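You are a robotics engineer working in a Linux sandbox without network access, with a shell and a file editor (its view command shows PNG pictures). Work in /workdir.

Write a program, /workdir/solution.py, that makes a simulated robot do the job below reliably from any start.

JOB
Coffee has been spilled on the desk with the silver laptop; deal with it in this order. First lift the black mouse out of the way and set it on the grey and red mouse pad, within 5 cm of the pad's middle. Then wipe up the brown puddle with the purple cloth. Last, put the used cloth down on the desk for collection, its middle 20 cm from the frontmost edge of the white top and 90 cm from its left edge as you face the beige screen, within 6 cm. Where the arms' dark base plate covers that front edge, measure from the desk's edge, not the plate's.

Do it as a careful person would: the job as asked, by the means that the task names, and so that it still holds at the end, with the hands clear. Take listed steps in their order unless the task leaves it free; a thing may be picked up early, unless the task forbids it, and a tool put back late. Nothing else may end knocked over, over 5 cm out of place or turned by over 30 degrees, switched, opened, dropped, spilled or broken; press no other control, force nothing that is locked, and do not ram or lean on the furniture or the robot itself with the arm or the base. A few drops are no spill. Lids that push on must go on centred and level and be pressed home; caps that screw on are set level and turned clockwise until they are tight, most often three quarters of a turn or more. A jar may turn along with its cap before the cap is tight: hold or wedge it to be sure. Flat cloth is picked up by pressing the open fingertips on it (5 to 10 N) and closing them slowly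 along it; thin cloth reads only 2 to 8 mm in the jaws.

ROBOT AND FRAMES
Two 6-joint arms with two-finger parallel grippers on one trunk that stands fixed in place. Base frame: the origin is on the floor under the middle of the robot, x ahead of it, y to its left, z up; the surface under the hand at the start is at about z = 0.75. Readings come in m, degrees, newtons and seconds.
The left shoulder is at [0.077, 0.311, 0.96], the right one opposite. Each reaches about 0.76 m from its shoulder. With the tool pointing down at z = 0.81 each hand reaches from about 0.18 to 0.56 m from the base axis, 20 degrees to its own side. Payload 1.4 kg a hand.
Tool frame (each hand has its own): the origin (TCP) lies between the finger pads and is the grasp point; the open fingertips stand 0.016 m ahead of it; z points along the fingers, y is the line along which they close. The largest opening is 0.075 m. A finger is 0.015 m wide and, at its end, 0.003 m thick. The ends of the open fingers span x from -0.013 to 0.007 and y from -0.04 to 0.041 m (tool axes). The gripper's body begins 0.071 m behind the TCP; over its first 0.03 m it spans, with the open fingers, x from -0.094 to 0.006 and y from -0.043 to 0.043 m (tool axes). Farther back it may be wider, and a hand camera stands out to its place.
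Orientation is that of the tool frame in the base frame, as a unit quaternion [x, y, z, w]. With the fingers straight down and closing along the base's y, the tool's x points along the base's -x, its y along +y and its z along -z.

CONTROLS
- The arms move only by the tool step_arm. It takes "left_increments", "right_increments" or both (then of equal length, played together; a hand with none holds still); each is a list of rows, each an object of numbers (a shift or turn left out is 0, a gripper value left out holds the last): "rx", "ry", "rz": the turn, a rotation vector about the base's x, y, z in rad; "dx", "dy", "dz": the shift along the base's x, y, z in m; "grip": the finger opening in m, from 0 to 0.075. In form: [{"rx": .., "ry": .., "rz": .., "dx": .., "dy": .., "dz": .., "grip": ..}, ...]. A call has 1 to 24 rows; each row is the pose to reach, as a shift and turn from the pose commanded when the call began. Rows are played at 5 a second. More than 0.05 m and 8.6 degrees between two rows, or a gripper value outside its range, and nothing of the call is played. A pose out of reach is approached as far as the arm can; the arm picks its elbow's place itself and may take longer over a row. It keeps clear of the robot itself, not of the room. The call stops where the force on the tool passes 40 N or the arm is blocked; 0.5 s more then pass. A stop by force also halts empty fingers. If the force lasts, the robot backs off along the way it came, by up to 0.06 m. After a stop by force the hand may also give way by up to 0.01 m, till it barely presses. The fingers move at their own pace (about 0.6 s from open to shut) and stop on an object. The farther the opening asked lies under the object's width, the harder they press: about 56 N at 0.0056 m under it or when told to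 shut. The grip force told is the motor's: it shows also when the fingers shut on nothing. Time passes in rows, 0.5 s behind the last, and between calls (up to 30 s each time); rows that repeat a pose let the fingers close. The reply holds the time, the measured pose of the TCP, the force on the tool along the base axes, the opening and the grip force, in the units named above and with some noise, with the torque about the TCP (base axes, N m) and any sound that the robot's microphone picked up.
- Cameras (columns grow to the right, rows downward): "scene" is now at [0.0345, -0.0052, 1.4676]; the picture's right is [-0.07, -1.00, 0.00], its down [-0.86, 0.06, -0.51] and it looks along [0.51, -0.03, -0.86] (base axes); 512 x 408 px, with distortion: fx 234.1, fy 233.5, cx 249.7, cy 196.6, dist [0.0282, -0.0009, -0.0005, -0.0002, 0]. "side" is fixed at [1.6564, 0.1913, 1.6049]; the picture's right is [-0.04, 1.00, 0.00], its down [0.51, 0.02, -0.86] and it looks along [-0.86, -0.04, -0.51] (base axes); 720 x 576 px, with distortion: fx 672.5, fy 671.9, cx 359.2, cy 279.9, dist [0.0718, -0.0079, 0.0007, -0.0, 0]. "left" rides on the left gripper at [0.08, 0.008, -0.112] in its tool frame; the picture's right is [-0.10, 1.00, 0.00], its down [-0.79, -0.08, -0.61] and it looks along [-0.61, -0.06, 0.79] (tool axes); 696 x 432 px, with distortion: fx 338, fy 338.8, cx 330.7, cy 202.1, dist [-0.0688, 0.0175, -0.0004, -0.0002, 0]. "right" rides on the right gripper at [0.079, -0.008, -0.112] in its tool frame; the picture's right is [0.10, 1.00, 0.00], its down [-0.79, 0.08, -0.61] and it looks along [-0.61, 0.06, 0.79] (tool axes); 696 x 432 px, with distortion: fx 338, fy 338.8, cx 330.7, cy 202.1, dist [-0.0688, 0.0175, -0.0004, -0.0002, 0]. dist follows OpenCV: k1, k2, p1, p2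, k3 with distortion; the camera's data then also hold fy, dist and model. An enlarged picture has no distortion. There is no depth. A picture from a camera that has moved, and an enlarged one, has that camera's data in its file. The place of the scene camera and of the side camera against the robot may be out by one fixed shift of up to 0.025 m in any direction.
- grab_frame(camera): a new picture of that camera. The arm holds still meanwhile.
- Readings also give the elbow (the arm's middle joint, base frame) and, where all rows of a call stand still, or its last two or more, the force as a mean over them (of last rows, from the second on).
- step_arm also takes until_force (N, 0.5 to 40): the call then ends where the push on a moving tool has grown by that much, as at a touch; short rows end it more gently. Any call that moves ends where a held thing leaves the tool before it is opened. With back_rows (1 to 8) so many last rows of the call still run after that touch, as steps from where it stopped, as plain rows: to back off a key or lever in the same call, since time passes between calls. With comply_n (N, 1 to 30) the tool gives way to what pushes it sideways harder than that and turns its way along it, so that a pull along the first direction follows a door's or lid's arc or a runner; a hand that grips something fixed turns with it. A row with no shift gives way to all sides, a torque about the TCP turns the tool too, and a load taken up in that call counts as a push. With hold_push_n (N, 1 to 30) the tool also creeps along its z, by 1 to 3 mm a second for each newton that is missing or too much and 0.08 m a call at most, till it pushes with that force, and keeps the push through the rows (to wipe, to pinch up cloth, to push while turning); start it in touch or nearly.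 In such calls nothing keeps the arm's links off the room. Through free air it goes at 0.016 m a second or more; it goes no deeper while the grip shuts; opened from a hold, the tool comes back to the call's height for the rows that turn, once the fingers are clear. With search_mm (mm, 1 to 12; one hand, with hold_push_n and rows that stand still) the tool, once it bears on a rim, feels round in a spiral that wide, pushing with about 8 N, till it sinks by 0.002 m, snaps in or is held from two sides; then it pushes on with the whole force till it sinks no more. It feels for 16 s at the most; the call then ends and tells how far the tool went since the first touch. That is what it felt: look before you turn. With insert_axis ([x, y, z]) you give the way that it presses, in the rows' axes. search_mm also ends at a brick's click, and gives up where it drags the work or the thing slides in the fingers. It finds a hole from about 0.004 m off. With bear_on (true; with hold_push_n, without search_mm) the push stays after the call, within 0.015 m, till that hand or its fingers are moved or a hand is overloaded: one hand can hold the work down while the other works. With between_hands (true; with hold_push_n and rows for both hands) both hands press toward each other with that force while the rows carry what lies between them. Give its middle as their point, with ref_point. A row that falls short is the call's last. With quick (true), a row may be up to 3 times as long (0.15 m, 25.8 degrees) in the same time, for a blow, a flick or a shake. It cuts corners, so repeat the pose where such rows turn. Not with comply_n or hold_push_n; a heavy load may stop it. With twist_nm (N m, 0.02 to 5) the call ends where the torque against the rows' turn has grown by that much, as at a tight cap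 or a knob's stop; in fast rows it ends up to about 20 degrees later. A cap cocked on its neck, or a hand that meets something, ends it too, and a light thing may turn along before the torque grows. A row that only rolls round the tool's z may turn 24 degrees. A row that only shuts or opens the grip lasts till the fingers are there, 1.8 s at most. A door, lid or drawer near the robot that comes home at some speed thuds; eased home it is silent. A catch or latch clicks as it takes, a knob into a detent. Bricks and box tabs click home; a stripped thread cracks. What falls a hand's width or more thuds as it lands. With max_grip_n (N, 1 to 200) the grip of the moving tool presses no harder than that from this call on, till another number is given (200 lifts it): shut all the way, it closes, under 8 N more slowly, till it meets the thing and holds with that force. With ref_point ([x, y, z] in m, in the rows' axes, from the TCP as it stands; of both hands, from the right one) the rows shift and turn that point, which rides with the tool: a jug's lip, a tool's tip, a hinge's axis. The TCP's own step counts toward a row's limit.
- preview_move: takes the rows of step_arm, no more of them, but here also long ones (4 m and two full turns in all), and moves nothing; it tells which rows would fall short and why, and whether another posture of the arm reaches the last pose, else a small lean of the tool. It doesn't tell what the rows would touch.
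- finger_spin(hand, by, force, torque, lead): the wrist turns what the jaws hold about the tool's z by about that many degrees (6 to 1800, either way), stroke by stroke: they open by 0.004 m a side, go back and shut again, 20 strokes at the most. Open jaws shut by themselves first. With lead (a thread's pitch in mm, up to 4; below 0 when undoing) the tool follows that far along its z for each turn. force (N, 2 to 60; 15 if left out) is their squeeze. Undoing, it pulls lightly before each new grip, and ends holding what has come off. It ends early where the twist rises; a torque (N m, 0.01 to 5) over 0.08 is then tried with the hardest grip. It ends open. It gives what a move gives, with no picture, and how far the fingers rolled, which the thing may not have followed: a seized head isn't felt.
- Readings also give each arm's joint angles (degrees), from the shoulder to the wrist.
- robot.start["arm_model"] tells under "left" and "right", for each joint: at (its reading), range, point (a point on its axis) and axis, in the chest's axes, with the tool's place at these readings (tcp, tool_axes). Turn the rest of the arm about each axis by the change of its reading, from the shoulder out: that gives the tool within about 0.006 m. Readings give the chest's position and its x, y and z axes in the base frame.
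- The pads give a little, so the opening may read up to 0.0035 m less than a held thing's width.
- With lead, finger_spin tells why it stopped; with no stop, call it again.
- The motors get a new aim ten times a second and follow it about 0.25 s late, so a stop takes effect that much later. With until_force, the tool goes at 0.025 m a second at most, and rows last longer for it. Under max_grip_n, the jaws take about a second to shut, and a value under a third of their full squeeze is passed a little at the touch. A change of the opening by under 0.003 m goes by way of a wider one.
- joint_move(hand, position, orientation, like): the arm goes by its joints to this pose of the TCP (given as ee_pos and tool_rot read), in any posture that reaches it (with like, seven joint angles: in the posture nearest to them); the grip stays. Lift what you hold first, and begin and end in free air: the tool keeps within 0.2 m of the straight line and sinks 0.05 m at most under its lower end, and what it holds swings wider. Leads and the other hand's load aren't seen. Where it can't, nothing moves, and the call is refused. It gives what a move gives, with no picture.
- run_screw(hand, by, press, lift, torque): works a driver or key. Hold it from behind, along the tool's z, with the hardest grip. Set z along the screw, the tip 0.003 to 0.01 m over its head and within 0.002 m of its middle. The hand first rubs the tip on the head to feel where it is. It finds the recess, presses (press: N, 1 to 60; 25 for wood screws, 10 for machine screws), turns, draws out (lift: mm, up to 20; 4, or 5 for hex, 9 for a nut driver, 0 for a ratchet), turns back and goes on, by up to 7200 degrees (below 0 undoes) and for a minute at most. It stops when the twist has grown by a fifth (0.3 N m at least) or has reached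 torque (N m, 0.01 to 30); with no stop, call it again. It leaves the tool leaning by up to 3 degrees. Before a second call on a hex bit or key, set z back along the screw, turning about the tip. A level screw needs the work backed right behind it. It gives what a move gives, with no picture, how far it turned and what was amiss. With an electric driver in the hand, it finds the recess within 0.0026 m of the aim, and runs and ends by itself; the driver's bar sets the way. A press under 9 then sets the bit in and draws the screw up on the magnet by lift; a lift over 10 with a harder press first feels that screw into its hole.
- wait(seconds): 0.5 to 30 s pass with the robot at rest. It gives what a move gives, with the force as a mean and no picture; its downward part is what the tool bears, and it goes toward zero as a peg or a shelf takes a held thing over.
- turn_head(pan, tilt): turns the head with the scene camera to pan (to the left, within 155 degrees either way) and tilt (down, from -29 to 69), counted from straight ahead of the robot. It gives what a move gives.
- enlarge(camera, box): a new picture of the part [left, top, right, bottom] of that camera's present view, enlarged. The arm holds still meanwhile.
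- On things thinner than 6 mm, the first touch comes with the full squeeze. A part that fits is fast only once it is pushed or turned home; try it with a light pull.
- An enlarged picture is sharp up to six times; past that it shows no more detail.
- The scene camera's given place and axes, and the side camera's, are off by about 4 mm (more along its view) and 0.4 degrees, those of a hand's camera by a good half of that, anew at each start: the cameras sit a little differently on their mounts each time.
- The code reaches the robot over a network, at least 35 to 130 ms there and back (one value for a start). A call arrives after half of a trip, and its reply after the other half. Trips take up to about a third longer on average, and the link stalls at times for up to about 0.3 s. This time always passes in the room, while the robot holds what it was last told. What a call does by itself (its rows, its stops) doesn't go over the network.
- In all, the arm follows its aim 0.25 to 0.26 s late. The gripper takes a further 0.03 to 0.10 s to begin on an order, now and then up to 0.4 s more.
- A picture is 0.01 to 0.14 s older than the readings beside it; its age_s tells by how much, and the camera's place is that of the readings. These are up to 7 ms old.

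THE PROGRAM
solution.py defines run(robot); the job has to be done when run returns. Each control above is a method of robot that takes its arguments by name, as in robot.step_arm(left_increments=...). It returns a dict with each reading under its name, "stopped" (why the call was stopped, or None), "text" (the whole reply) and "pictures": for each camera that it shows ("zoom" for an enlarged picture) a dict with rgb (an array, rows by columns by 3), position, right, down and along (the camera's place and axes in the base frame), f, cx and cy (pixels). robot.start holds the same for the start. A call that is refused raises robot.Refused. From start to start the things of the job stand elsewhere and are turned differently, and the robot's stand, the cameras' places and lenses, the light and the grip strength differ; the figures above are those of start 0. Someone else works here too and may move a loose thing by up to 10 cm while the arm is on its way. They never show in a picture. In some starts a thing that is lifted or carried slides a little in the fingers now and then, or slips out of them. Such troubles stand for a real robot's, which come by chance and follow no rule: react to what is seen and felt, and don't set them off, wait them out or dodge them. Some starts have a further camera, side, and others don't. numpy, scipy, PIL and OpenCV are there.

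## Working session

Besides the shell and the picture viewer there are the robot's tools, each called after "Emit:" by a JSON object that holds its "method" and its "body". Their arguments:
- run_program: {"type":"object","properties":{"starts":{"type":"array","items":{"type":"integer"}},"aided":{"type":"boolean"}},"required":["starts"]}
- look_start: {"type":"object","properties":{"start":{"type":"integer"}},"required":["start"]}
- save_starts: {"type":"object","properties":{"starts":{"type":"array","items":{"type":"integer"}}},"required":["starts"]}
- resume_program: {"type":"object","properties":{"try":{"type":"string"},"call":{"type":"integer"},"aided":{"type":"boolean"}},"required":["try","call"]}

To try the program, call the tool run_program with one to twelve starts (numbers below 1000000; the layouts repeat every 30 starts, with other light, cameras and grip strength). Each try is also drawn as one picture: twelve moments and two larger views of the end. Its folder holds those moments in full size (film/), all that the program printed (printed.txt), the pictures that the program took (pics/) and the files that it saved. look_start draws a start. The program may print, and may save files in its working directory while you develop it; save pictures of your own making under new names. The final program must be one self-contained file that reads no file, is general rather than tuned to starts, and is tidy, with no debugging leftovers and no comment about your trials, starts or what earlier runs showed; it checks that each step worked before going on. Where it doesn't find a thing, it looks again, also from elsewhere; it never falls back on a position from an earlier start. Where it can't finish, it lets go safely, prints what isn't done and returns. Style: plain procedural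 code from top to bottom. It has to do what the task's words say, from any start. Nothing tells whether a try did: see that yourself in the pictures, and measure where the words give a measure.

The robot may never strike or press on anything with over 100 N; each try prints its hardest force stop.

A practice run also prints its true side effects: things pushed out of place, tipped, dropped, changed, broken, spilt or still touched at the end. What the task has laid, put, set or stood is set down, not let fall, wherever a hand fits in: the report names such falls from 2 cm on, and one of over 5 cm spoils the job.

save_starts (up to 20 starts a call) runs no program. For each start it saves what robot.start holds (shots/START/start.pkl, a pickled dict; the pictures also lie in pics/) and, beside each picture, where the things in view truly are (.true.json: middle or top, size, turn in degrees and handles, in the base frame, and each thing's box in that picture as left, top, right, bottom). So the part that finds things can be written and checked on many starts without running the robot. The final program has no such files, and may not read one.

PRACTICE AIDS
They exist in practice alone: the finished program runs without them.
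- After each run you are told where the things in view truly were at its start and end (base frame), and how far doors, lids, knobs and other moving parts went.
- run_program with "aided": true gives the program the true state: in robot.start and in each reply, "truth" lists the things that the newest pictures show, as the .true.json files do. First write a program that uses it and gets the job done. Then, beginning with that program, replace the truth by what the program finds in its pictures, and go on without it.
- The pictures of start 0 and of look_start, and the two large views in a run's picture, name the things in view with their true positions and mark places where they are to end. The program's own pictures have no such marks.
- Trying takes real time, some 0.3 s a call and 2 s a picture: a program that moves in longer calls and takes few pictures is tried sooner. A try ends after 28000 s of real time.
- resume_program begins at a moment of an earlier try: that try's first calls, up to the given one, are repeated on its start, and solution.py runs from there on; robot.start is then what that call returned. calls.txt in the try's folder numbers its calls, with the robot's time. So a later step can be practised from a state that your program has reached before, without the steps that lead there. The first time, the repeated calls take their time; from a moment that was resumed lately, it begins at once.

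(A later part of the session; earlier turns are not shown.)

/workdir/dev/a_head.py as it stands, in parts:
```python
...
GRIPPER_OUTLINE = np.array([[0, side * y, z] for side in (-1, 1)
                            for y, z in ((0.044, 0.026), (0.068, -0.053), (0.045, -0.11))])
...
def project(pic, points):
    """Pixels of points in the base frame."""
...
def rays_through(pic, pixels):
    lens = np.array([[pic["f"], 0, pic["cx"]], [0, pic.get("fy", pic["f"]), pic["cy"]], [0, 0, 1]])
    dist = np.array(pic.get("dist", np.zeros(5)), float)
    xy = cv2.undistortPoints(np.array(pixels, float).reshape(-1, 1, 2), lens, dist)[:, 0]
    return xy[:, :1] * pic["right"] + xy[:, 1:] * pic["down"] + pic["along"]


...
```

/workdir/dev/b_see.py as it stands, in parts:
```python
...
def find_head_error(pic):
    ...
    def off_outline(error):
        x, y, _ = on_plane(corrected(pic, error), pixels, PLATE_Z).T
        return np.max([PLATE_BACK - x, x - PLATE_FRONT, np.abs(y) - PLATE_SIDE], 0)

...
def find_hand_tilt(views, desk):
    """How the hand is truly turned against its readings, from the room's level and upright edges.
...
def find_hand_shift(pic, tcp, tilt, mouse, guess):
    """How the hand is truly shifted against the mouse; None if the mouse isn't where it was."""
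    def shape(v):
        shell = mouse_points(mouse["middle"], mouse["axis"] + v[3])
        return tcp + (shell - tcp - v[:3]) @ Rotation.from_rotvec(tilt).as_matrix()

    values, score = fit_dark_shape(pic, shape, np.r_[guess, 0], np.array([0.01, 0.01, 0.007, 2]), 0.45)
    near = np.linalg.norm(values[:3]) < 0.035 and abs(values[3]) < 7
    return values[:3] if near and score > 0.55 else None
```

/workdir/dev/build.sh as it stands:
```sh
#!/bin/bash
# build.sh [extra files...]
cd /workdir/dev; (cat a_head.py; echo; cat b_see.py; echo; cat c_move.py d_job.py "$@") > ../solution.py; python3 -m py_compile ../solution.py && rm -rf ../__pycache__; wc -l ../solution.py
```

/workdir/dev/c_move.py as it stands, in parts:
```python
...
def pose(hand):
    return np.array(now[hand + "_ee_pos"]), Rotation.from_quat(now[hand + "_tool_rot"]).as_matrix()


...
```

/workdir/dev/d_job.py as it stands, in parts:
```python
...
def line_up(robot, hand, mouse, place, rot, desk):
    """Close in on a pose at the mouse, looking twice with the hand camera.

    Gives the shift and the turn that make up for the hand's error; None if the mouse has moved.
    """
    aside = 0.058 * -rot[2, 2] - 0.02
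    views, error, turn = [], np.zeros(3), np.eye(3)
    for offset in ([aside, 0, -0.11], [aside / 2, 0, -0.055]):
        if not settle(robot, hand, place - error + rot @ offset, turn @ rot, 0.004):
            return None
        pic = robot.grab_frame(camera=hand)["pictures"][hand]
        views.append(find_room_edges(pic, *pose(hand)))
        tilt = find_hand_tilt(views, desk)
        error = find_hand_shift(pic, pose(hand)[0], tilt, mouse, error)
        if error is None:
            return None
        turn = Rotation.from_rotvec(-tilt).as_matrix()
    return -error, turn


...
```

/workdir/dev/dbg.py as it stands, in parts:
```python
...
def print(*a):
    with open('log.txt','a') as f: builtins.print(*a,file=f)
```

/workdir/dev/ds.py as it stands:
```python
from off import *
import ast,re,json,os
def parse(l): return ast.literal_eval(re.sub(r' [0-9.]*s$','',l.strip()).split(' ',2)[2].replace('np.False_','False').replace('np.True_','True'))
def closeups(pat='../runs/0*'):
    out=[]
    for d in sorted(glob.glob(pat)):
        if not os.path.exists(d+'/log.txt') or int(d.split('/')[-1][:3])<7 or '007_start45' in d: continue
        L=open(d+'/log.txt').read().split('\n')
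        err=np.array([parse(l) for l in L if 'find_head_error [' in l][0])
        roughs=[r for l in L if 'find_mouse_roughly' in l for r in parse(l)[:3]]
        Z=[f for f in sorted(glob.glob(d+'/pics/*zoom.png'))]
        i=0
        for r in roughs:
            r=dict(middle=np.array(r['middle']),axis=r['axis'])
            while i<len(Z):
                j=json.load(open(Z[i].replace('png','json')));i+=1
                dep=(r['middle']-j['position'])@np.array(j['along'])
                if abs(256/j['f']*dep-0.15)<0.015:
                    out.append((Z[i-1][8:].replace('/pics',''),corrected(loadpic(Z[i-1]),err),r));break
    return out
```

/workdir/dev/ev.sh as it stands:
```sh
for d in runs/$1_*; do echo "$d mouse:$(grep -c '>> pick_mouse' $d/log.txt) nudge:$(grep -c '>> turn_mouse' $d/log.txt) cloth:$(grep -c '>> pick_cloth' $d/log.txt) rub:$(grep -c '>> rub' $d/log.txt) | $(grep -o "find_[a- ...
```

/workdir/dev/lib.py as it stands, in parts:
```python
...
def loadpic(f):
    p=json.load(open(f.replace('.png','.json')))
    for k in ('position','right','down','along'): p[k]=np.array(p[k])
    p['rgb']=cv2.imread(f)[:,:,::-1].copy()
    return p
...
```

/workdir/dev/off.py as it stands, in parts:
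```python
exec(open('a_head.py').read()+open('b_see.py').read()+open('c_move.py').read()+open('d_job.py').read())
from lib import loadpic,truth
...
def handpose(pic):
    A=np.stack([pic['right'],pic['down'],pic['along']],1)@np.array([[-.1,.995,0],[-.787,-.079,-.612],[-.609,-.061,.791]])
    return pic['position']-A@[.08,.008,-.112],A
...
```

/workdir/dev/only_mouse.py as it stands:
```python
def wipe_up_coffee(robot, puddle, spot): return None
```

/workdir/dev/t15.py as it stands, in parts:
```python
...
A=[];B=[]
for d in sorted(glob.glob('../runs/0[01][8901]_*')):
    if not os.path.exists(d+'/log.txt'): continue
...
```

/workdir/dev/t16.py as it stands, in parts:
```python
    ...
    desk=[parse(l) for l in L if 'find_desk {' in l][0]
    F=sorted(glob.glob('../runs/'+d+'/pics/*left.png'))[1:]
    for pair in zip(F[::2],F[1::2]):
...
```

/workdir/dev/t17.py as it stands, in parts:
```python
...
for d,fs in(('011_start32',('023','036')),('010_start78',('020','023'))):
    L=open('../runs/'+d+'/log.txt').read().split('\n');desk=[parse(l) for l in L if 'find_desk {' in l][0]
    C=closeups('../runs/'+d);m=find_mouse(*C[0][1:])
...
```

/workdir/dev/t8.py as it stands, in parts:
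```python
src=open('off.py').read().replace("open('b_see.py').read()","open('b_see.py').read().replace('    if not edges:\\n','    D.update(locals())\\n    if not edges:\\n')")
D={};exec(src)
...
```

View /tmp/m.png

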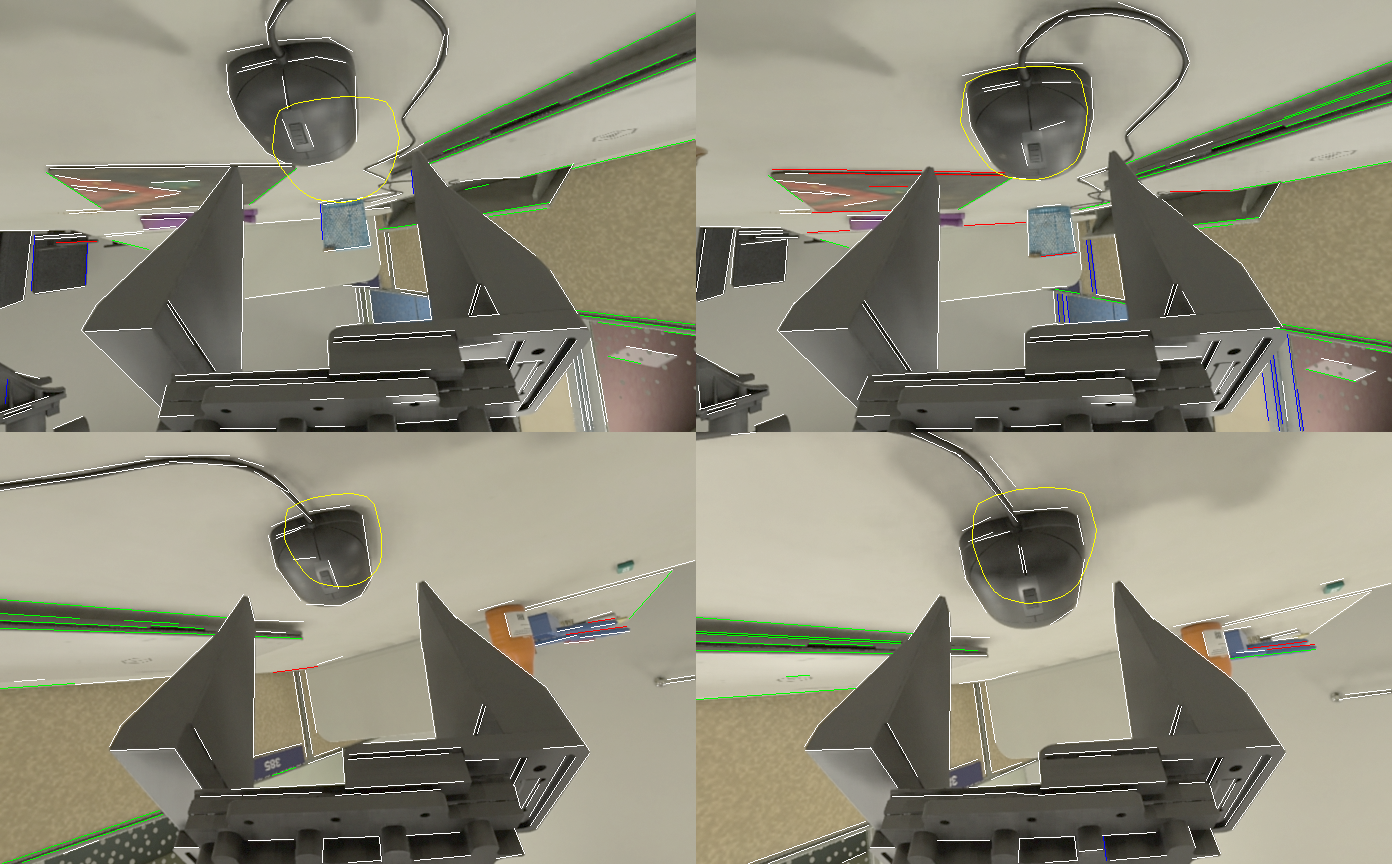

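```bash
cd /workdir/dev; cat > t18.py <<'E'
from ds import *
def edges(pic,tcp,rot,mode):
    grey=(255*(pic["rgb"].mean(2)/255)**0.6).astype(np.uint8)
    lsd=cv2.createLineSegmentDetector()
    if mode==1: grey=cv2.createCLAHE(3,(6,4)).apply(grey)
    if mode==2: lsd=cv2.createLineSegmentDetector(scale=0.6,quant=0.7)
    if mode==3: lsd=cv2.createLineSegmentDetector(quant=0.7)
    gripper = cv2.convexHull(project(pic, tcp + GRIPPER_OUTLINE @ rot.T).astype(np.float32));E=[]
    for ends in lsd.detect(grey)[0].reshape(-1,2,2):
        length = np.linalg.norm(ends[0] - ends[1])
        if length > 22 and cv2.pointPolygonTest(gripper, ends.mean(0).tolist(), True) < -8:
            normal = np.cross(*rays_through(pic, ends));E.append(np.r_[normal / np.linalg.norm(normal), np.sqrt(length / 40)])
    return np.array(E)
D=[]
for d in sorted(glob.glob('../runs/0[01][8901]_*')):
    if not os.path.exists(d+'/log.txt'): continue
    L=open(d+'/log.txt').read().split('\n');desk=[parse(l) for l in L if 'find_desk {' in l][0]
    F=[loadpic(f) for f in sorted(glob.glob(d+'/pics/*left.png'))[-2:]]
    t=np.degrees([[find_hand_tilt([edges(p,*handpose(p),m)],desk) for p in F] for m in range(4)])
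    D.append(np.linalg.norm(t[:,0]-t[:,1],axis=1))
    if np.ptp(t.reshape(-1,3),axis=0).max()>1.5: print(d[8:],*t.reshape(4,6))
np.set_printoptions(precision=2);print(np.mean(D,0),np.max(D,0))
E
python3 t18.py
```

```text
008_start45 [ 0.8 -1.1  0.3  0.6 -2.4  0.3] [ 0.8 -2.3  0.3  0.6 -1.6  0.5] [ 0.6 -1.   0.3  0.7 -2.5 -0. ] [ 0.8 -2.3  0.3  0.7 -3.   0.4]
009_start48 [ 1.1  6.8 -2.9  1.   6.9 -3.3] [ 1.2  6.9 -2.9  1.2  1.2 -3.4] [ 1.5  0.1 -0.6  1.3  1.2 -3. ] [ 1.1 -1.3 -2.8  1.2  0.1 -3.1]
009_start60 [-1.4 -0.2  1.5 -1.5 -0.2  1.2] [-1.4 -0.2  1.7 -1.9 -0.6 -0.9] [-1.  -0.1  2.5 -1.5 -0.4  1.2] [-1.  -0.   2.7 -1.4 -0.3  1.1]
010_start120 [-1.4 -0.4  1.6 -1.4 -0.5  1. ] [-1.4 -0.2  1.7 -1.5 -0.5  1. ] [-1.2 -0.1  1.5 -1.4 -0.6  1.1] [-1.3 -0.1  1.4 -1.8 -0.7 -1. ]
010_start67 [ 0.1 -0.2 -1.4  0.2 -0.1 -1.4] [ 0.9  0.2  1.5  0.2 -0.  -1.2] [ 0.1 -0.2 -1.4  0.2 -0.2 -1.5] [ 0.2 -0.2 -1.4  0.2 -0.1 -1.6]
010_start78 [ 1.   1.1 -3.3  0.9  7.2 -1.7] [ 1.3  3.  -2.   1.  -0.4  0. ] [ 1.8 -1.1  0.9  1.  -0.1 -1.1] [ 1.1 -1.9 -3.1  1.2  0.   0.6]
011_start41 [-6.8  3.6  3.6 -6.3  3.4  2.9] [-7.3  3.9  1.6 -6.3  3.6  3. ] [-6.7  3.3  3.7 -6.3  3.5  3. ] [-6.7  3.6  3.5 -6.3  3.8  3.1]
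011_start65 [-3.7 -0.5  1.3 -3.7 -0.5  0.7] [-3.7 -0.5  1.1 -3.8 -0.1  1.4] [-3.8 -1.7  2.1 -3.8 -1.   1.1] [-3.8 -2.1  0.6 -3.8 -1.4  1.3]
011_start77 [ 0.9 -1.2 -0.8  0.8 -1.2 -1. ] [ 1.  -0.9  0.   1.2 -1.   0.6] [ 1.  -1.  -1.   1.2 -1.4 -1. ] [ 1.1 -0.8 -0.8  0.9 -1.3 -0.9]
011_start79 [ 1.   1.2  0.   0.9  1.3 -0. ] [ 1.1  1.2 -0.1  0.9  1.3 -0.5] [1.2 1.2 0.1 1.  1.3 1.1] [1.2 1.3 0.5 0.9 1.4 0.2]
[0.63 1.03 0.82 0.8 ] [6.24 5.63 2.74 4.15]
```

```bash
cd /workdir/dev; python3 - <<'E'
s=open('a_head.py').read()
a=s.index("GRIPPER_OUTLINE"); b=s.index("PLATE_BACK")
s=s[:a]+'''JAW_OUTLINE = np.array([[0, 0.028, -0.052], [0, 0.04, 0.026], [0, 0.044, 0.026],
                        [0, 0.068, -0.053], [0, 0.045, -0.11]])
'''+s[b:]
open('a_head.py','w').write(s)
s=open('b_see.py').read()
s=s.replace("cv2.convexHull(project(pic, tcp + GRIPPER_OUTLINE @ rot.T).astype(np.float32))","project(pic, tcp + np.r_[JAW_OUTLINE, JAW_OUTLINE[::-1] * [1, -1, 1]] @ rot.T).astype(np.float32)")
open('b_see.py','w').write(s)
s=open('t18.py').read()
s=s.replace("cv2.convexHull(project(pic, tcp + GRIPPER_OUTLINE @ rot.T).astype(np.float32))","project(pic, tcp + np.r_[JAW_OUTLINE, JAW_OUTLINE[::-1] * [1, -1, 1]] @ rot.T).astype(np.float32)")
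s+='''
T=[]
for f in sorted(glob.glob('../runs/009_start48/pics/*left.png'))[1:]:
    p=loadpic(f);tcp,rot=handpose(p);im=(255*(p['rgb'][:,:,::-1]/255.)**.6).astype(np.uint8).copy()
    cv2.polylines(im,[project(p, tcp + np.r_[JAW_OUTLINE, JAW_OUTLINE[::-1] * [1, -1, 1]] @ rot.T).astype(np.int32)],True,(0,255,0));T.append(im)
cv2.imwrite('/tmp/m.png',np.hstack(T))
'''
open('t18.py','w').write(s)
E
python3 t18.py
```

```text
009_start48 [ 1.1  6.8 -2.9  1.   6.9 -3.3] [ 1.2  6.9 -2.9  1.   6.8 -3.4] [ 1.4  7.  -1.2  1.3  1.2 -3. ] [ 0.9  6.8 -2.9  1.1  6.8 -3.4]
009_start60 [-1.4 -0.1  1.5 -1.5 -0.2  1.3] [-1.4 -0.2  1.7 -1.9 -0.5 -0.9] [-1.  -0.2  2.6 -1.5 -0.4  1.2] [-1.  -0.   2.7 -1.4 -0.3  1.1]
010_start120 [-1.4 -0.5  1.6 -1.4 -0.5  1. ] [-1.4 -0.3  1.7 -1.5 -0.5  1. ] [-1.2 -0.1  1.5 -1.4 -0.6  1.1] [-1.3 -0.4  1.4 -1.8 -0.7 -1. ]
010_start78 [ 0.9  6.6 -3.4  0.9  7.2 -1.7] [ 1.2  6.8 -2.   1.  -4.3 -1. ] [ 1.5  7.  -0.6  1.   7.2 -1. ] [ 1.4  6.9 -1.1  1.3  7.3  0.4]
011_start65 [-3.7 -0.5  1.3 -3.7 -0.5  0.8] [-3.7 -0.5  1.  -3.8 -0.9  1.2] [-3.7 -0.5  1.8 -3.8 -1.1 -0.1] [-3.8 -1.   0.6 -3.7 -1.2  1.1]
011_start77 [ 0.9 -1.1 -0.8  0.8 -1.1 -1.1] [ 1.1 -0.9  0.   1.2 -1.   0.6] [ 1.  -1.  -1.1  1.2 -1.4 -1. ] [ 1.1 -1.1 -0.8  0.9 -1.3 -0.9]
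[0.44 0.99 0.84 0.64] [ 1.75 11.14  6.07  2.53]
```

View /tmp/m.png

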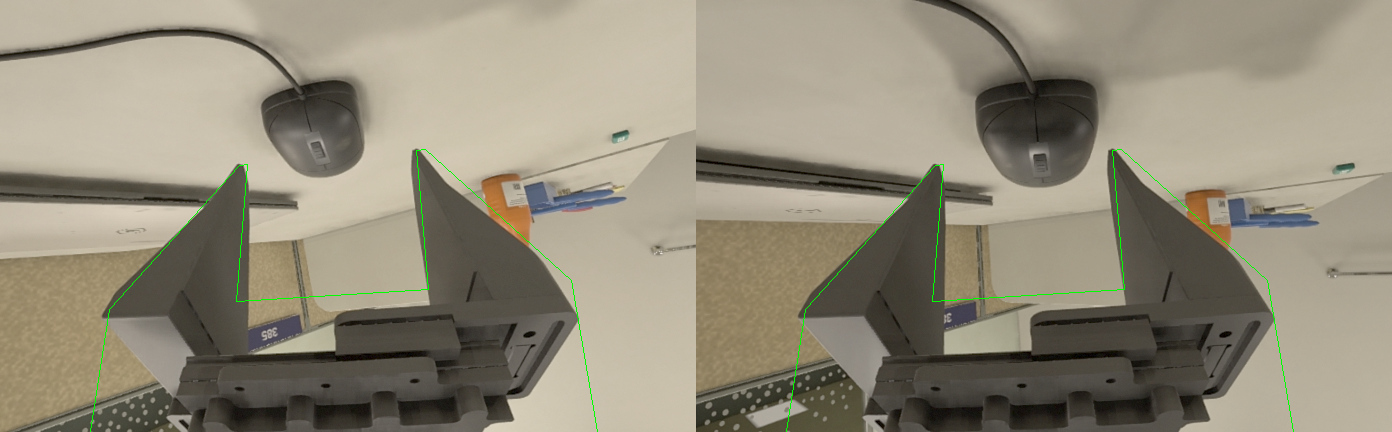

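```bash
cd /workdir/dev; python3 - <<'E'
s=open('a_head.py').read()
s=s.replace("[[0, 0.028, -0.052], [0, 0.04, 0.026],","[[0, 0.024, -0.052], [0, 0.037, 0.026],")
open('a_head.py','w').write(s)
s=open('d_job.py').read()
s=s.replace('''        error = find_hand_shift(pic, pose(hand)[0], tilt, mouse, error)
        if error is None:
            return None
        turn = Rotation.from_rotvec(-tilt).as_matrix()
''','''        shift = find_hand_shift(pic, pose(hand)[0], tilt, mouse, error)
        if shift is None or np.linalg.norm(shift - error) > leeway:
            return None
        error, turn = shift, Rotation.from_rotvec(-tilt).as_matrix()
''').replace("for offset in ([aside, 0, -0.11], [aside / 2, 0, -0.055]):","for offset, leeway in (([aside, 0, -0.11], 0.035), ([aside / 2, 0, -0.055], 0.012)):")
open('d_job.py','w').write(s)
s=open('b_see.py').read()
s=s.replace('''    near = np.linalg.norm(values[:3]) < 0.035 and abs(values[3]) < 7
    return values[:3] if near and score > 0.55 else None''','''    return values[:3] if score > 0.55 and abs(values[3]) < 7 else None''')
open('b_see.py','w').write(s)
E
./build.sh trace.py only_mouse.py
```

```text
1051 ../solution.py
```

Emit:
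{"method": "run_program", "body": {"starts": [94,124,154,95,125,75,69,78]}}

```text
start 94: the program ran to its end; ended at 77 s after 63 calls; force stops 0; side effects: none; picture: runs/012_start94/film.png
truly, at the start (base frame, m): mouse middle [0.693, 0.055, 0.768], turned 30.0 degrees; mouse pad middle [0.594, -0.104, 0.751], its own corners [[0.609, 0.06, 0.752], [0.43, -0.119, 0.752], [0.579, -0.267, 0.752], [0.757, -0.089, 0.752]], 100% lying open; purple cloth middle [0.416, -0.322, 0.757], its own corners [[0.427, -0.453, 0.752], [0.432, -0.45, 0.755], [0.434, -0.447, 0.759], [0.419, -0.444, 0.763]], 26% lying open; desk front strip top [0.595, 0.388, 0.75], turned -135.0 degrees; left mouse button middle [0.666, 0.076, 0.774], turned to -0.0 degrees (shut 0.0, open 2.0); scroll wheel middle [0.678, 0.082, 0.774], turned to -0.0 degrees (shut 0.0, open 360.0); right mouse button middle [0.69, 0.09, 0.773], turned to -0.0 degrees (shut 0.0, open 2.0)
truly, at the end (base frame, m): mouse middle [0.605, -0.109, 0.77], turned 52.0 degrees; mouse pad middle [0.594, -0.104, 0.751], its own corners [[0.609, 0.059, 0.752], [0.43, -0.119, 0.752], [0.579, -0.267, 0.752], [0.757, -0.089, 0.752]], 100% lying open; purple cloth middle [0.416, -0.322, 0.757], its own corners [[0.427, -0.453, 0.752], [0.432, -0.45, 0.755], [0.434, -0.447, 0.759], [0.419, -0.444, 0.763]], 26% lying open; desk front strip top [0.595, 0.388, 0.75], turned -135.0 degrees
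truly, parts that move: left mouse button turns from 0 (shut) to 2 (open) degrees: -0 at the start, -0 to -0 on the way, -0 at the end; scroll wheel turns from 0 (shut) to 360 (open) degrees: -0 at the start, -0 to -0 on the way, 0 at the end; right mouse button turns from 0 (shut) to 2 (open) degrees: -0 at the start, -0 to -0 on the way, -0 at the end; laptop lid turns from 0 (shut) to 130 (open) degrees: -0 at the start, -0 to -0 on the way, -0 at the end
Not done: the coffee is not all wiped up, and the cloth may not be at the collection spot.

start 124: the program ran to its end; ended at 61 s after 50 calls; force stops 0; side effects: none; picture: runs/012_start124/film.png
truly, at the start (base frame, m): mouse middle [0.693, 0.055, 0.768], turned 30.0 degrees; mouse pad middle [0.594, -0.104, 0.751], its own corners [[0.609, 0.06, 0.752], [0.43, -0.119, 0.752], [0.579, -0.267, 0.752], [0.757, -0.089, 0.752]], 100% lying open; purple cloth middle [0.416, -0.322, 0.757], its own corners [[0.427, -0.453, 0.752], [0.432, -0.45, 0.755], [0.434, -0.447, 0.759], [0.419, -0.444, 0.763]], 26% lying open; desk front strip top [0.595, 0.388, 0.75], turned -135.0 degrees
truly, at the end (base frame, m): mouse middle [0.603, -0.11, 0.77], turned 53.0 degrees; mouse pad middle [0.594, -0.104, 0.751], its own corners [[0.609, 0.06, 0.752], [0.43, -0.119, 0.752], [0.579, -0.267, 0.752], [0.757, -0.089, 0.752]], 100% lying open; purple cloth middle [0.416, -0.322, 0.757], its own corners [[0.427, -0.453, 0.752], [0.432, -0.45, 0.755], [0.434, -0.447, 0.759], [0.419, -0.444, 0.763]], 26% lying open; desk front strip top [0.595, 0.388, 0.75], turned -135.0 degrees
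truly, parts that move: left mouse button turns from 0 (shut) to 2 (open) degrees: -0 at the start, -0 to -0 on the way, -0 at the end; scroll wheel turns from 0 (shut) to 360 (open) degrees: -0 at the start, -0 to -0 on the way, -0 at the end; right mouse button turns from 0 (shut) to 2 (open) degrees: -0 at the start, -0 to -0 on the way, -0 at the end; laptop lid turns from 0 (shut) to 130 (open) degrees: -0 at the start, -0 to -0 on the way, -0 at the end
Not done: the coffee is not all wiped up, and the cloth may not be at the collection spot.

start 154: the program ran to its end; ended at 64 s after 50 calls; force stops 0; side effects: none; picture: runs/012_start154/film.png
truly, at the start (base frame, m): mouse middle [0.693, 0.055, 0.768], turned 30.0 degrees; mouse pad middle [0.594, -0.104, 0.751], its own corners [[0.609, 0.06, 0.752], [0.43, -0.119, 0.752], [0.579, -0.267, 0.752], [0.757, -0.089, 0.752]], 100% lying open; purple cloth middle [0.416, -0.322, 0.757], its own corners [[0.427, -0.452, 0.752], [0.432, -0.45, 0.755], [0.434, -0.447, 0.759], [0.419, -0.444, 0.763]], 26% lying open; desk front strip top [0.595, 0.388, 0.75], turned -135.0 degrees; left mouse button middle [0.666, 0.076, 0.774], turned to -0.0 degrees (shut 0.0, open 2.0); scroll wheel middle [0.678, 0.082, 0.774], turned to -0.0 degrees (shut 0.0, open 360.0); right mouse button middle [0.69, 0.09, 0.773], turned to -0.0 degrees (shut 0.0, open 2.0)
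truly, at the end (base frame, m): mouse middle [0.599, -0.106, 0.77], turned 54.0 degrees; mouse pad middle [0.594, -0.104, 0.751], its own corners [[0.609, 0.059, 0.752], [0.431, -0.119, 0.752], [0.579, -0.267, 0.752], [0.757, -0.089, 0.752]], 100% lying open; purple cloth middle [0.416, -0.322, 0.757], its own corners [[0.427, -0.452, 0.752], [0.432, -0.45, 0.755], [0.434, -0.447, 0.759], [0.419, -0.444, 0.763]], 26% lying open; desk front strip top [0.595, 0.388, 0.75], turned -135.0 degrees
truly, parts that move: left mouse button turns from 0 (shut) to 2 (open) degrees: -0 at the start, -0 to -0 on the way, -0 at the end; scroll wheel turns from 0 (shut) to 360 (open) degrees: -0 at the start, -0 to -0 on the way, 0 at the end; right mouse button turns from 0 (shut) to 2 (open) degrees: -0 at the start, -0 to -0 on the way, -0 at the end; laptop lid turns from 0 (shut) to 130 (open) degrees: -0 at the start, -0 to -0 on the way, -0 at the end
Not done: the coffee is not all wiped up, and the cloth may not be at the collection spot.

start 95: the program ran to its end; ended at 81 s after 66 calls; force stops 0; side effects: none; picture: runs/012_start95/film.png
truly, at the start (base frame, m): mouse middle [0.69, 0.159, 0.768], turned -42.0 degrees; mouse pad middle [0.593, -0.104, 0.751], its own corners [[0.488, 0.023, 0.752], [0.488, -0.23, 0.752], [0.699, -0.23, 0.752], [0.699, 0.022, 0.752]], 100% lying open; purple cloth middle [0.622, -0.383, 0.757], its own corners [[0.722, -0.468, 0.752], [0.724, -0.463, 0.755], [0.723, -0.459, 0.759], [0.71, -0.468, 0.763]], 26% lying open; desk front strip top [0.246, 0.245, 0.75], turned -90.0 degrees; USB stick middle [0.45, 0.644, 0.754], turned 0.0 degrees; surface cleaner bottle trigger middle [0.641, 0.671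, 0.93], turned to -0.0 degrees (shut 0.0, open 20.0); surface cleaner bottle middle [0.63, 0.7, 0.862], turned 110.0 degrees
truly, at the end (base frame, m): mouse middle [0.59, -0.099, 0.77], turned -127.0 degrees; mouse pad middle [0.593, -0.104, 0.751], its own corners [[0.488, 0.023, 0.752], [0.488, -0.23, 0.752], [0.699, -0.23, 0.752], [0.699, 0.022, 0.752]], 100% lying open; purple cloth middle [0.622, -0.383, 0.757], its own corners [[0.722, -0.468, 0.752], [0.724, -0.463, 0.755], [0.723, -0.459, 0.759], [0.71, -0.468, 0.763]], 26% lying open; desk front strip top [0.246, 0.245, 0.75], turned -90.0 degrees; USB stick middle [0.45, 0.644, 0.754], turned 0.0 degrees
truly, parts that move: surface cleaner bottle trigger turns from 0 (shut) to 20 (open) degrees: -0 at the start, -0 to -0 on the way, -0 at the end; left mouse button turns from 0 (shut) to 2 (open) degrees: -0 at the start, -0 to -0 on the way, -0 at the end; scroll wheel turns from 0 (shut) to 360 (open) degrees: 0 at the start, 0 to 0 on the way, -0 at the end; right mouse button turns from 0 (shut) to 2 (open) degrees: -0 at the start, -0 to -0 on the way, -0 at the end; laptop lid turns from 0 (shut) to 130 (open) degrees: -0 at the start, -0 to -0 on the way, -0 at the end
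Not done: the coffee is not all wiped up, and the cloth may not be at the collection spot.

start 125: the program ran to its end; ended at 95 s after 76 calls; force stops 0; side effects: none; picture: runs/012_start125/film.png
truly, at the start (base frame, m): mouse middle [0.69, 0.159, 0.768], turned -42.0 degrees; mouse pad middle [0.593, -0.104, 0.751], its own corners [[0.488, 0.023, 0.752], [0.488, -0.23, 0.752], [0.699, -0.23, 0.752], [0.699, 0.022, 0.752]], 100% lying open; purple cloth middle [0.622, -0.383, 0.757], its own corners [[0.722, -0.468, 0.752], [0.724, -0.463, 0.755], [0.723, -0.459, 0.759], [0.71, -0.468, 0.763]], 26% lying open; desk front strip top [0.246, 0.245, 0.75], turned -90.0 degrees; USB stick middle [0.45, 0.644, 0.754], turned 0.0 degrees; surface cleaner bottle trigger middle [0.641, 0.671, 0.93], turned to -0.0 degrees (shut 0.0, open 20.0)
truly, at the end (base frame, m): mouse middle [0.593, -0.102, 0.77], turned -125.0 degrees; mouse pad middle [0.593, -0.104, 0.751], its own corners [[0.488, 0.023, 0.752], [0.488, -0.23, 0.752], [0.699, -0.23, 0.752], [0.699, 0.022, 0.752]], 100% lying open; purple cloth middle [0.622, -0.383, 0.757], its own corners [[0.722, -0.468, 0.752], [0.724, -0.463, 0.755], [0.723, -0.459, 0.759], [0.71, -0.468, 0.763]], 26% lying open; desk front strip top [0.246, 0.245, 0.75], turned -90.0 degrees; USB stick middle [0.45, 0.644, 0.754], turned 0.0 degrees
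truly, parts that move: surface cleaner bottle trigger turns from 0 (shut) to 20 (open) degrees: -0 at the start, -0 to -0 on the way, -0 at the end; left mouse button turns from 0 (shut) to 2 (open) degrees: -0 at the start, -0 to -0 on the way, -0 at the end; scroll wheel turns from 0 (shut) to 360 (open) degrees: 0 at the start, 0 to 0 on the way, -0 at the end; right mouse button turns from 0 (shut) to 2 (open) degrees: -0 at the start, -0 to -0 on the way, -0 at the end; laptop lid turns from 0 (shut) to 130 (open) degrees: -0 at the start, -0 to -0 on the way, -0 at the end
Not done: the coffee is not all wiped up, and the cloth may not be at the collection spot.

start 75: the program ran to its end; ended at 151 s after 125 calls; force stops 0; side effects: none; picture: runs/012_start75/film.png
truly, at the start (base frame, m): mouse middle [0.609, 0.351, 0.768], turned -172.0 degrees; mouse pad middle [0.643, -0.004, 0.751], its own corners [[0.538, 0.123, 0.752], [0.538, -0.13, 0.752], [0.749, -0.13, 0.752], [0.749, 0.122, 0.752]], 100% lying open; purple cloth middle [0.672, -0.283, 0.757], its own corners [[0.772, -0.368, 0.752], [0.774, -0.363, 0.755], [0.773, -0.359, 0.759], [0.76, -0.368, 0.763]], 26% lying open; desk front strip top [0.296, 0.345, 0.75], turned -90.0 degrees; USB stick middle [0.5, 0.744, 0.754], turned 0.0 degrees
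truly, at the end (base frame, m): mouse middle [0.651, -0.008, 0.77], turned -115.0 degrees; mouse pad middle [0.644, -0.004, 0.751], its own corners [[0.538, 0.123, 0.752], [0.538, -0.13, 0.752], [0.749, -0.13, 0.752], [0.749, 0.122, 0.752]], 100% lying open; purple cloth middle [0.672, -0.283, 0.757], its own corners [[0.772, -0.368, 0.752], [0.774, -0.363, 0.755], [0.773, -0.359, 0.759], [0.76, -0.368, 0.763]], 26% lying open; desk front strip top [0.296, 0.345, 0.75], turned -90.0 degrees
truly, parts that move: right mouse button turns from 0 (shut) to 2 (open) degrees: -0 at the start, -0 to -0 on the way, -0 at the end; scroll wheel turns from 0 (shut) to 360 (open) degrees: 0 at the start, 0 to 0 on the way, -0 at the end; left mouse button turns from 0 (shut) to 2 (open) degrees: -0 at the start, -0 to -0 on the way, -0 at the end; laptop lid turns from 0 (shut) to 130 (open) degrees: -0 at the start, -0 to -0 on the way, -0 at the end; surface cleaner bottle trigger turns from 0 (shut) to 20 (open) degrees: -0 at the start, -0 to -0 on the way, -0 at the end
Not done: the coffee is not all wiped up, and the cloth may not be at the collection spot.

start 69: the program ran to its end; ended at 50 s after 45 calls; force stops 0; side effects: none; picture: runs/012_start69/film.png
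truly, at the start (base frame, m): mouse middle [0.694, 0.22, 0.768], turned -106.0 degrees; mouse pad middle [0.593, -0.004, 0.751], its own corners [[0.488, 0.123, 0.752], [0.488, -0.13, 0.752], [0.699, -0.13, 0.752], [0.699, 0.122, 0.752]], 100% lying open; purple cloth middle [0.622, -0.283, 0.757], its own corners [[0.722, -0.368, 0.752], [0.724, -0.363, 0.755], [0.723, -0.359, 0.759], [0.71, -0.368, 0.763]], 26% lying open; desk front strip top [0.246, 0.345, 0.75], turned -90.0 degrees; USB stick middle [0.45, 0.744, 0.754], turned 0.0 degrees
truly, at the end (base frame, m): mouse middle [0.611, -0.021, 0.77], turned -118.0 degrees; mouse pad middle [0.593, -0.004, 0.751], its own corners [[0.488, 0.123, 0.752], [0.488, -0.13, 0.752], [0.699, -0.13, 0.752], [0.699, 0.122, 0.752]], 100% lying open; purple cloth middle [0.622, -0.283, 0.757], its own corners [[0.722, -0.368, 0.752], [0.724, -0.363, 0.755], [0.723, -0.359, 0.759], [0.71, -0.368, 0.763]], 26% lying open; desk front strip top [0.246, 0.345, 0.75], turned -90.0 degrees
truly, parts that move: right mouse button turns from 0 (shut) to 2 (open) degrees: -0 at the start, -0 to -0 on the way, -0 at the end; scroll wheel turns from 0 (shut) to 360 (open) degrees: 0 at the start, 0 to 0 on the way, 0 at the end; left mouse button turns from 0 (shut) to 2 (open) degrees: -0 at the start, -0 to -0 on the way, -0 at the end; laptop lid turns from 0 (shut) to 130 (open) degrees: -0 at the start, -0 to -0 on the way, -0 at the end
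Not done: the coffee is not all wiped up, and the cloth may not be at the collection spot.

start 78: the program ran to its end; ended at 64 s after 54 calls; force stops 0; side effects: none; picture: runs/012_start78/film.png
truly, at the start (base frame, m): mouse middle [0.642, 0.283, 0.768], turned 147.0 degrees; mouse pad middle [0.593, -0.054, 0.751], its own corners [[0.488, 0.073, 0.752], [0.488, -0.18, 0.752], [0.699, -0.18, 0.752], [0.699, 0.072, 0.752]], 100% lying open; purple cloth middle [0.622, -0.333, 0.757], its own corners [[0.722, -0.418, 0.752], [0.724, -0.413, 0.755], [0.723, -0.409, 0.759], [0.71, -0.418, 0.763]], 26% lying open; desk front strip top [0.246, 0.295, 0.75], turned -90.0 degrees; USB stick middle [0.45, 0.694, 0.754], turned 0.0 degrees; surface cleaner bottle trigger middle [0.641, 0.721, 0.93], turned to -0.0 degrees (shut 0.0, open 20.0); surface cleaner bottle middle [0.63, 0.75, 0.862], turned 110.0 degrees; right mouse button middle [0.613, 0.264, 0.773], turned to -0.0 degrees (shut 0.0, open 2.0); scroll wheel middle [0.625, 0.257, 0.774], turned to 0.0 degrees (shut 0.0, open 360.0); left mouse button middle [0.636, 0.249, 0.774], turned to -0.0 degrees (shut 0.0, open 2.0)
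truly, at the end (base frame, m): mouse middle [0.604, -0.043, 0.773], turned 53.0 degrees; mouse pad middle [0.593, -0.054, 0.751], its own corners [[0.488, 0.073, 0.752], [0.488, -0.18, 0.752], [0.699, -0.18, 0.752], [0.699, 0.072, 0.752]], 100% lying open; purple cloth middle [0.622, -0.333, 0.757], its own corners [[0.722, -0.418, 0.752], [0.724, -0.413, 0.755], [0.723, -0.409, 0.759], [0.71, -0.418, 0.763]], 26% lying open; desk front strip top [0.246, 0.295, 0.75], turned -90.0 degrees; USB stick middle [0.45, 0.694, 0.754], turned 0.0 degrees
truly, parts that move: surface cleaner bottle trigger turns from 0 (shut) to 20 (open) degrees: -0 at the start, -0 to -0 on the way, -0 at the end; right mouse button turns from 0 (shut) to 2 (open) degrees: -0 at the start, -0 to -0 on the way, -0 at the end; scroll wheel turns from 0 (shut) to 360 (open) degrees: 0 at the start, 0 to 0 on the way, -0 at the end; left mouse button turns from 0 (shut) to 2 (open) degrees: -0 at the start, -0 to -0 on the way, -0 at the end; laptop lid turns from 0 (shut) to 130 (open) degrees: -0 at the start, -0 to -0 on the way, -0 at the end
Not done: the coffee is not all wiped up, and the cloth may not be at the collection spot.
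```

```bash
cd /workdir; bash dev/ev.sh 012; for s in 75 125 95 94; do echo $s; grep "find_mouse {\|plan_grasp\|find_hand_tilt\|hand_fit" runs/012_start$s/log.txt | cut -c1-130 | awk '/find_mouse|plan/ || n++<4'; done; sed -n '/>> turn_mouse/,/<< turn_mouse/p' runs/012_start75/log.txt | grep " l n=" | head -14 | cut -c1-130
```

```text
runs/012_start124 mouse:1 nudge:1 cloth:0 rub:0 | 
runs/012_start125 mouse:1 nudge:1 cloth:0 rub:0 | 
runs/012_start154 mouse:1 nudge:1 cloth:0 rub:0 | 
runs/012_start69 mouse:1 nudge:0 cloth:0 rub:0 | 
runs/012_start75 mouse:2 nudge:3 cloth:0 rub:0 | 
runs/012_start78 mouse:1 nudge:0 cloth:0 rub:0 | 
runs/012_start94 mouse:1 nudge:1 cloth:0 rub:0 |  4 find_mouse None 
runs/012_start95 mouse:1 nudge:1 cloth:0 rub:0 | 
75
  = find_mouse {'middle': [0.6148, 0.3551, 0.75], 'axis': -80.0192, 'score': 0.8681} 0.2s
  = plan_grasp None 0.0s
  = find_hand_tilt [0.0013, -0.0487, 0.0085] 0.0s
  = hand_fit [[0.0064, 0.0073, 0.006, -2.0448], 0.9514]
  = find_hand_tilt [-0.0009, -0.0584, 0.0121] 0.0s
  = hand_fit [[0.0058, 0.007, 0.003, -1.3167], 0.9236]
  = find_mouse {'middle': [0.6164, 0.3325, 0.75], 'axis': -82.755, 'score': 0.8681} 0.3s
  = plan_grasp None 0.0s
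  = find_mouse {'middle': [0.6156, 0.3106, 0.75], 'axis': -85.5636, 'score': 0.8611} 0.2s
  = plan_grasp None 0.0s
  = find_mouse {'middle': [0.6144, 0.2939, 0.75], 'axis': -86.0299, 'score': 0.8611} 0.2s
  = plan_grasp {'place': [0.6138, 0.3029, 0.773], 'pitch': 30.0, 'along': -0.009} 0.0s
  = find_mouse {'middle': [0.613, 0.0135, 0.75], 'axis': -28.2799, 'score': 0.7153} 0.2s
  = plan_grasp {'place': [0.605, 0.0177, 0.768], 'pitch': 45.0, 'along': -0.009} 0.0s
  = find_mouse {'middle': [0.6571, -0.0091, 0.75], 'axis': -27.1875, 'score': 0.7083} 0.2s
  = find_mouse {'middle': [0.6625, -0.0099, 0.75], 'axis': -25.7938, 'score': 0.7222} 0.2s
125
  = find_mouse {'middle': [0.685, 0.1575, 0.75], 'axis': 47.9663, 'score': 0.9722} 0.3s
  = plan_grasp None 0.0s
  = find_hand_tilt [-0.0671, 0.0019, 0.0325] 0.0s
  = hand_fit [[-0.0036, 0.0036, 0.0057, -0.1257], 0.9514]
  = find_hand_tilt [-0.0671, 0.0017, 0.032] 0.0s
  = hand_fit [[-0.0027, 0.0039, 0.0042, -0.5012], 0.8958]
  = find_mouse {'middle': [0.6851, 0.1767, 0.75], 'axis': 35.8946, 'score': 0.9792} 0.2s
  = plan_grasp {'place': [0.664, 0.1615, 0.7705], 'pitch': 45.0, 'along': -0.026} 0.0s
  = find_mouse {'middle': [0.5909, -0.1042, 0.75], 'axis': -35.7977, 'score': 0.8819} 0.2s
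  = find_mouse {'middle': [0.591, -0.1043, 0.75], 'axis': -35.7028, 'score': 0.875} 0.2s
95
  = find_mouse {'middle': [0.6873, 0.1586, 0.75], 'axis': 47.8622, 'score': 0.9306} 0.2s
  = plan_grasp None 0.0s
  = find_hand_tilt [-0.0678, 0.0084, 0.0271] 0.0s
  = hand_fit [[-0.0105, 0.0058, 0.0043, -0.1669], 0.9653]
  = find_hand_tilt [-0.0683, 0.0093, 0.0281] 0.0s
  = hand_fit [[-0.0099, 0.0072, 0.0023, -0.379], 0.9028]
  = find_mouse {'middle': [0.6902, 0.1795, 0.75], 'axis': 37.4242, 'score': 0.9375} 0.2s
  = find_mouse {'middle': [0.6903, 0.1795, 0.75], 'axis': 37.5235, 'score': 0.9375} 0.2s
  = plan_grasp {'place': [0.6695, 0.1637, 0.7718], 'pitch': 45.0, 'along': -0.026} 0.0s
  = find_mouse {'middle': [0.59, -0.1006, 0.75], 'axis': -36.9497, 'score': 0.8889} 0.2s
94
  = find_mouse {'middle': [0.7004, 0.0546, 0.75], 'axis': 120.5583, 'score': 0.7708} 0.3s
  = plan_grasp None 0.0s
  = find_hand_tilt [0.0458, -0.0224, -0.0141] 0.0s
  = hand_fit [[0.0096, -0.0032, -0.0019, -0.1185], 0.9444]
  = find_hand_tilt [0.0477, -0.0219, -0.0248] 0.0s
  = hand_fit [[0.0091, -0.0052, -0.002, -0.2154], 0.9444]
  = find_mouse {'middle': [0.6914, 0.038, 0.75], 'axis': 140.7779, 'score': 0.7986} 0.3s
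  = plan_grasp {'place': [0.6712, 0.0545, 0.7705], 'pitch': 45.0, 'along': -0.026} 0.0s
  = find_mouse {'middle': [0.6089, -0.1099, 0.75], 'axis': 140.5846, 'score': 0.7847} 0.3s
    19.9 l n=10 p=[0.512 0.347 0.882] e=[-2.8  1.5  5. ] lat=1.8 er=0.6 tilt=20 F=[-9.4, -0.9, -1.2] gap=0.0751 gf=0.0  
    21.2 l n=3 p=[0.545 0.342 0.826] e=[1.  0.9 1.3] lat=0.8 er=0.3 tilt=18 F=[-8.6, 0.1, -0.4] gap=0.0751 gf=0.1  
    22.6 l n=1 p=[0.546 0.341 0.826]  tilt=18 F=[-4.5, 0.0, 0.6] gap=0.0 gf=40.3  
    23.9 l n=4 p=[0.6   0.435 0.83 ] e=[ 2.5 -1.   2. ] lat=-0.7 er=0.5 tilt=25 F=[-14.8, -5.1, -1.4] gap=0.0 gf=40.4  
    25.5 l n=5 p=[0.6   0.437 0.773] e=[1.7 1.1 5.1] lat=1.3 er=0.3 tilt=25 F=[-0.4, -1.1, 1.0] gap=0.0 gf=39.7  
    26.3 l n=1 p=[0.597 0.437 0.766] e=[-0.4  0.3 -1.9] lat=0.2 er=0.3 tilt=25 F=[3.2, 1.2, 1.5] gap=0.0 gf=40.1  
    27.4 l n=3 p=[0.598 0.419 0.762] e=[-1.5  2.8 -5.6] lat=2.6 er=0.7 tilt=25 F=[8.8, 2.5, -1.0] gap=0.0 gf=39.8  
    28.2 l n=1 p=[0.598 0.419 0.762] e=[-1.4  2.5 -5.7] lat=2.3 er=0.5 tilt=25 F=[3.0, 2.1, -0.6] gap=0.0 gf=40.3  
    29.0 l n=1 p=[0.599 0.414 0.763] e=[-0.9 -2.3 -5.2] lat=-2.4 er=0.7 tilt=25 F=[4.9, 1.6, -1.4] gap=0.0 gf=39.8  
    29.8 l n=1 p=[0.599 0.414 0.77 ] e=[-0.5 -2.   1.8] lat=-2.1 er=0.1 tilt=25 F=[6.8, 2.1, -1.1] gap=0.0 gf=39.7  
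    31.5 l n=6 p=[0.583 0.383 0.769] e=[-1.5  1.2  0.9] lat=1.0 er=0.2 tilt=25 F=[8.0, 2.0, -0.8] gap=0.0 gf=40.2  
    32.6 l n=2 p=[0.583 0.398 0.772] e=[ 1.1 -3.5  4.2] lat=-3.3 er=0.6 tilt=26 F=[-10.1, -2.8, 1.0] gap=0.0 gf=39.8  
    42.0 l n=11 p=[0.51  0.326 0.878] e=[-6.7 -0.4  1.3] lat=0.0 er=0.7 tilt=20 F=[-8.1, 0.8, -1.2] gap=0.0749 gf=0.1  
    42.7 l n=1 p=[0.518 0.327 0.876] e=[ 1.9  0.7 -0.2] lat=0.6 er=0.4 tilt=20 F=[-9.6, -1.1, -1.2] gap=0.0749 gf=0.1  
```

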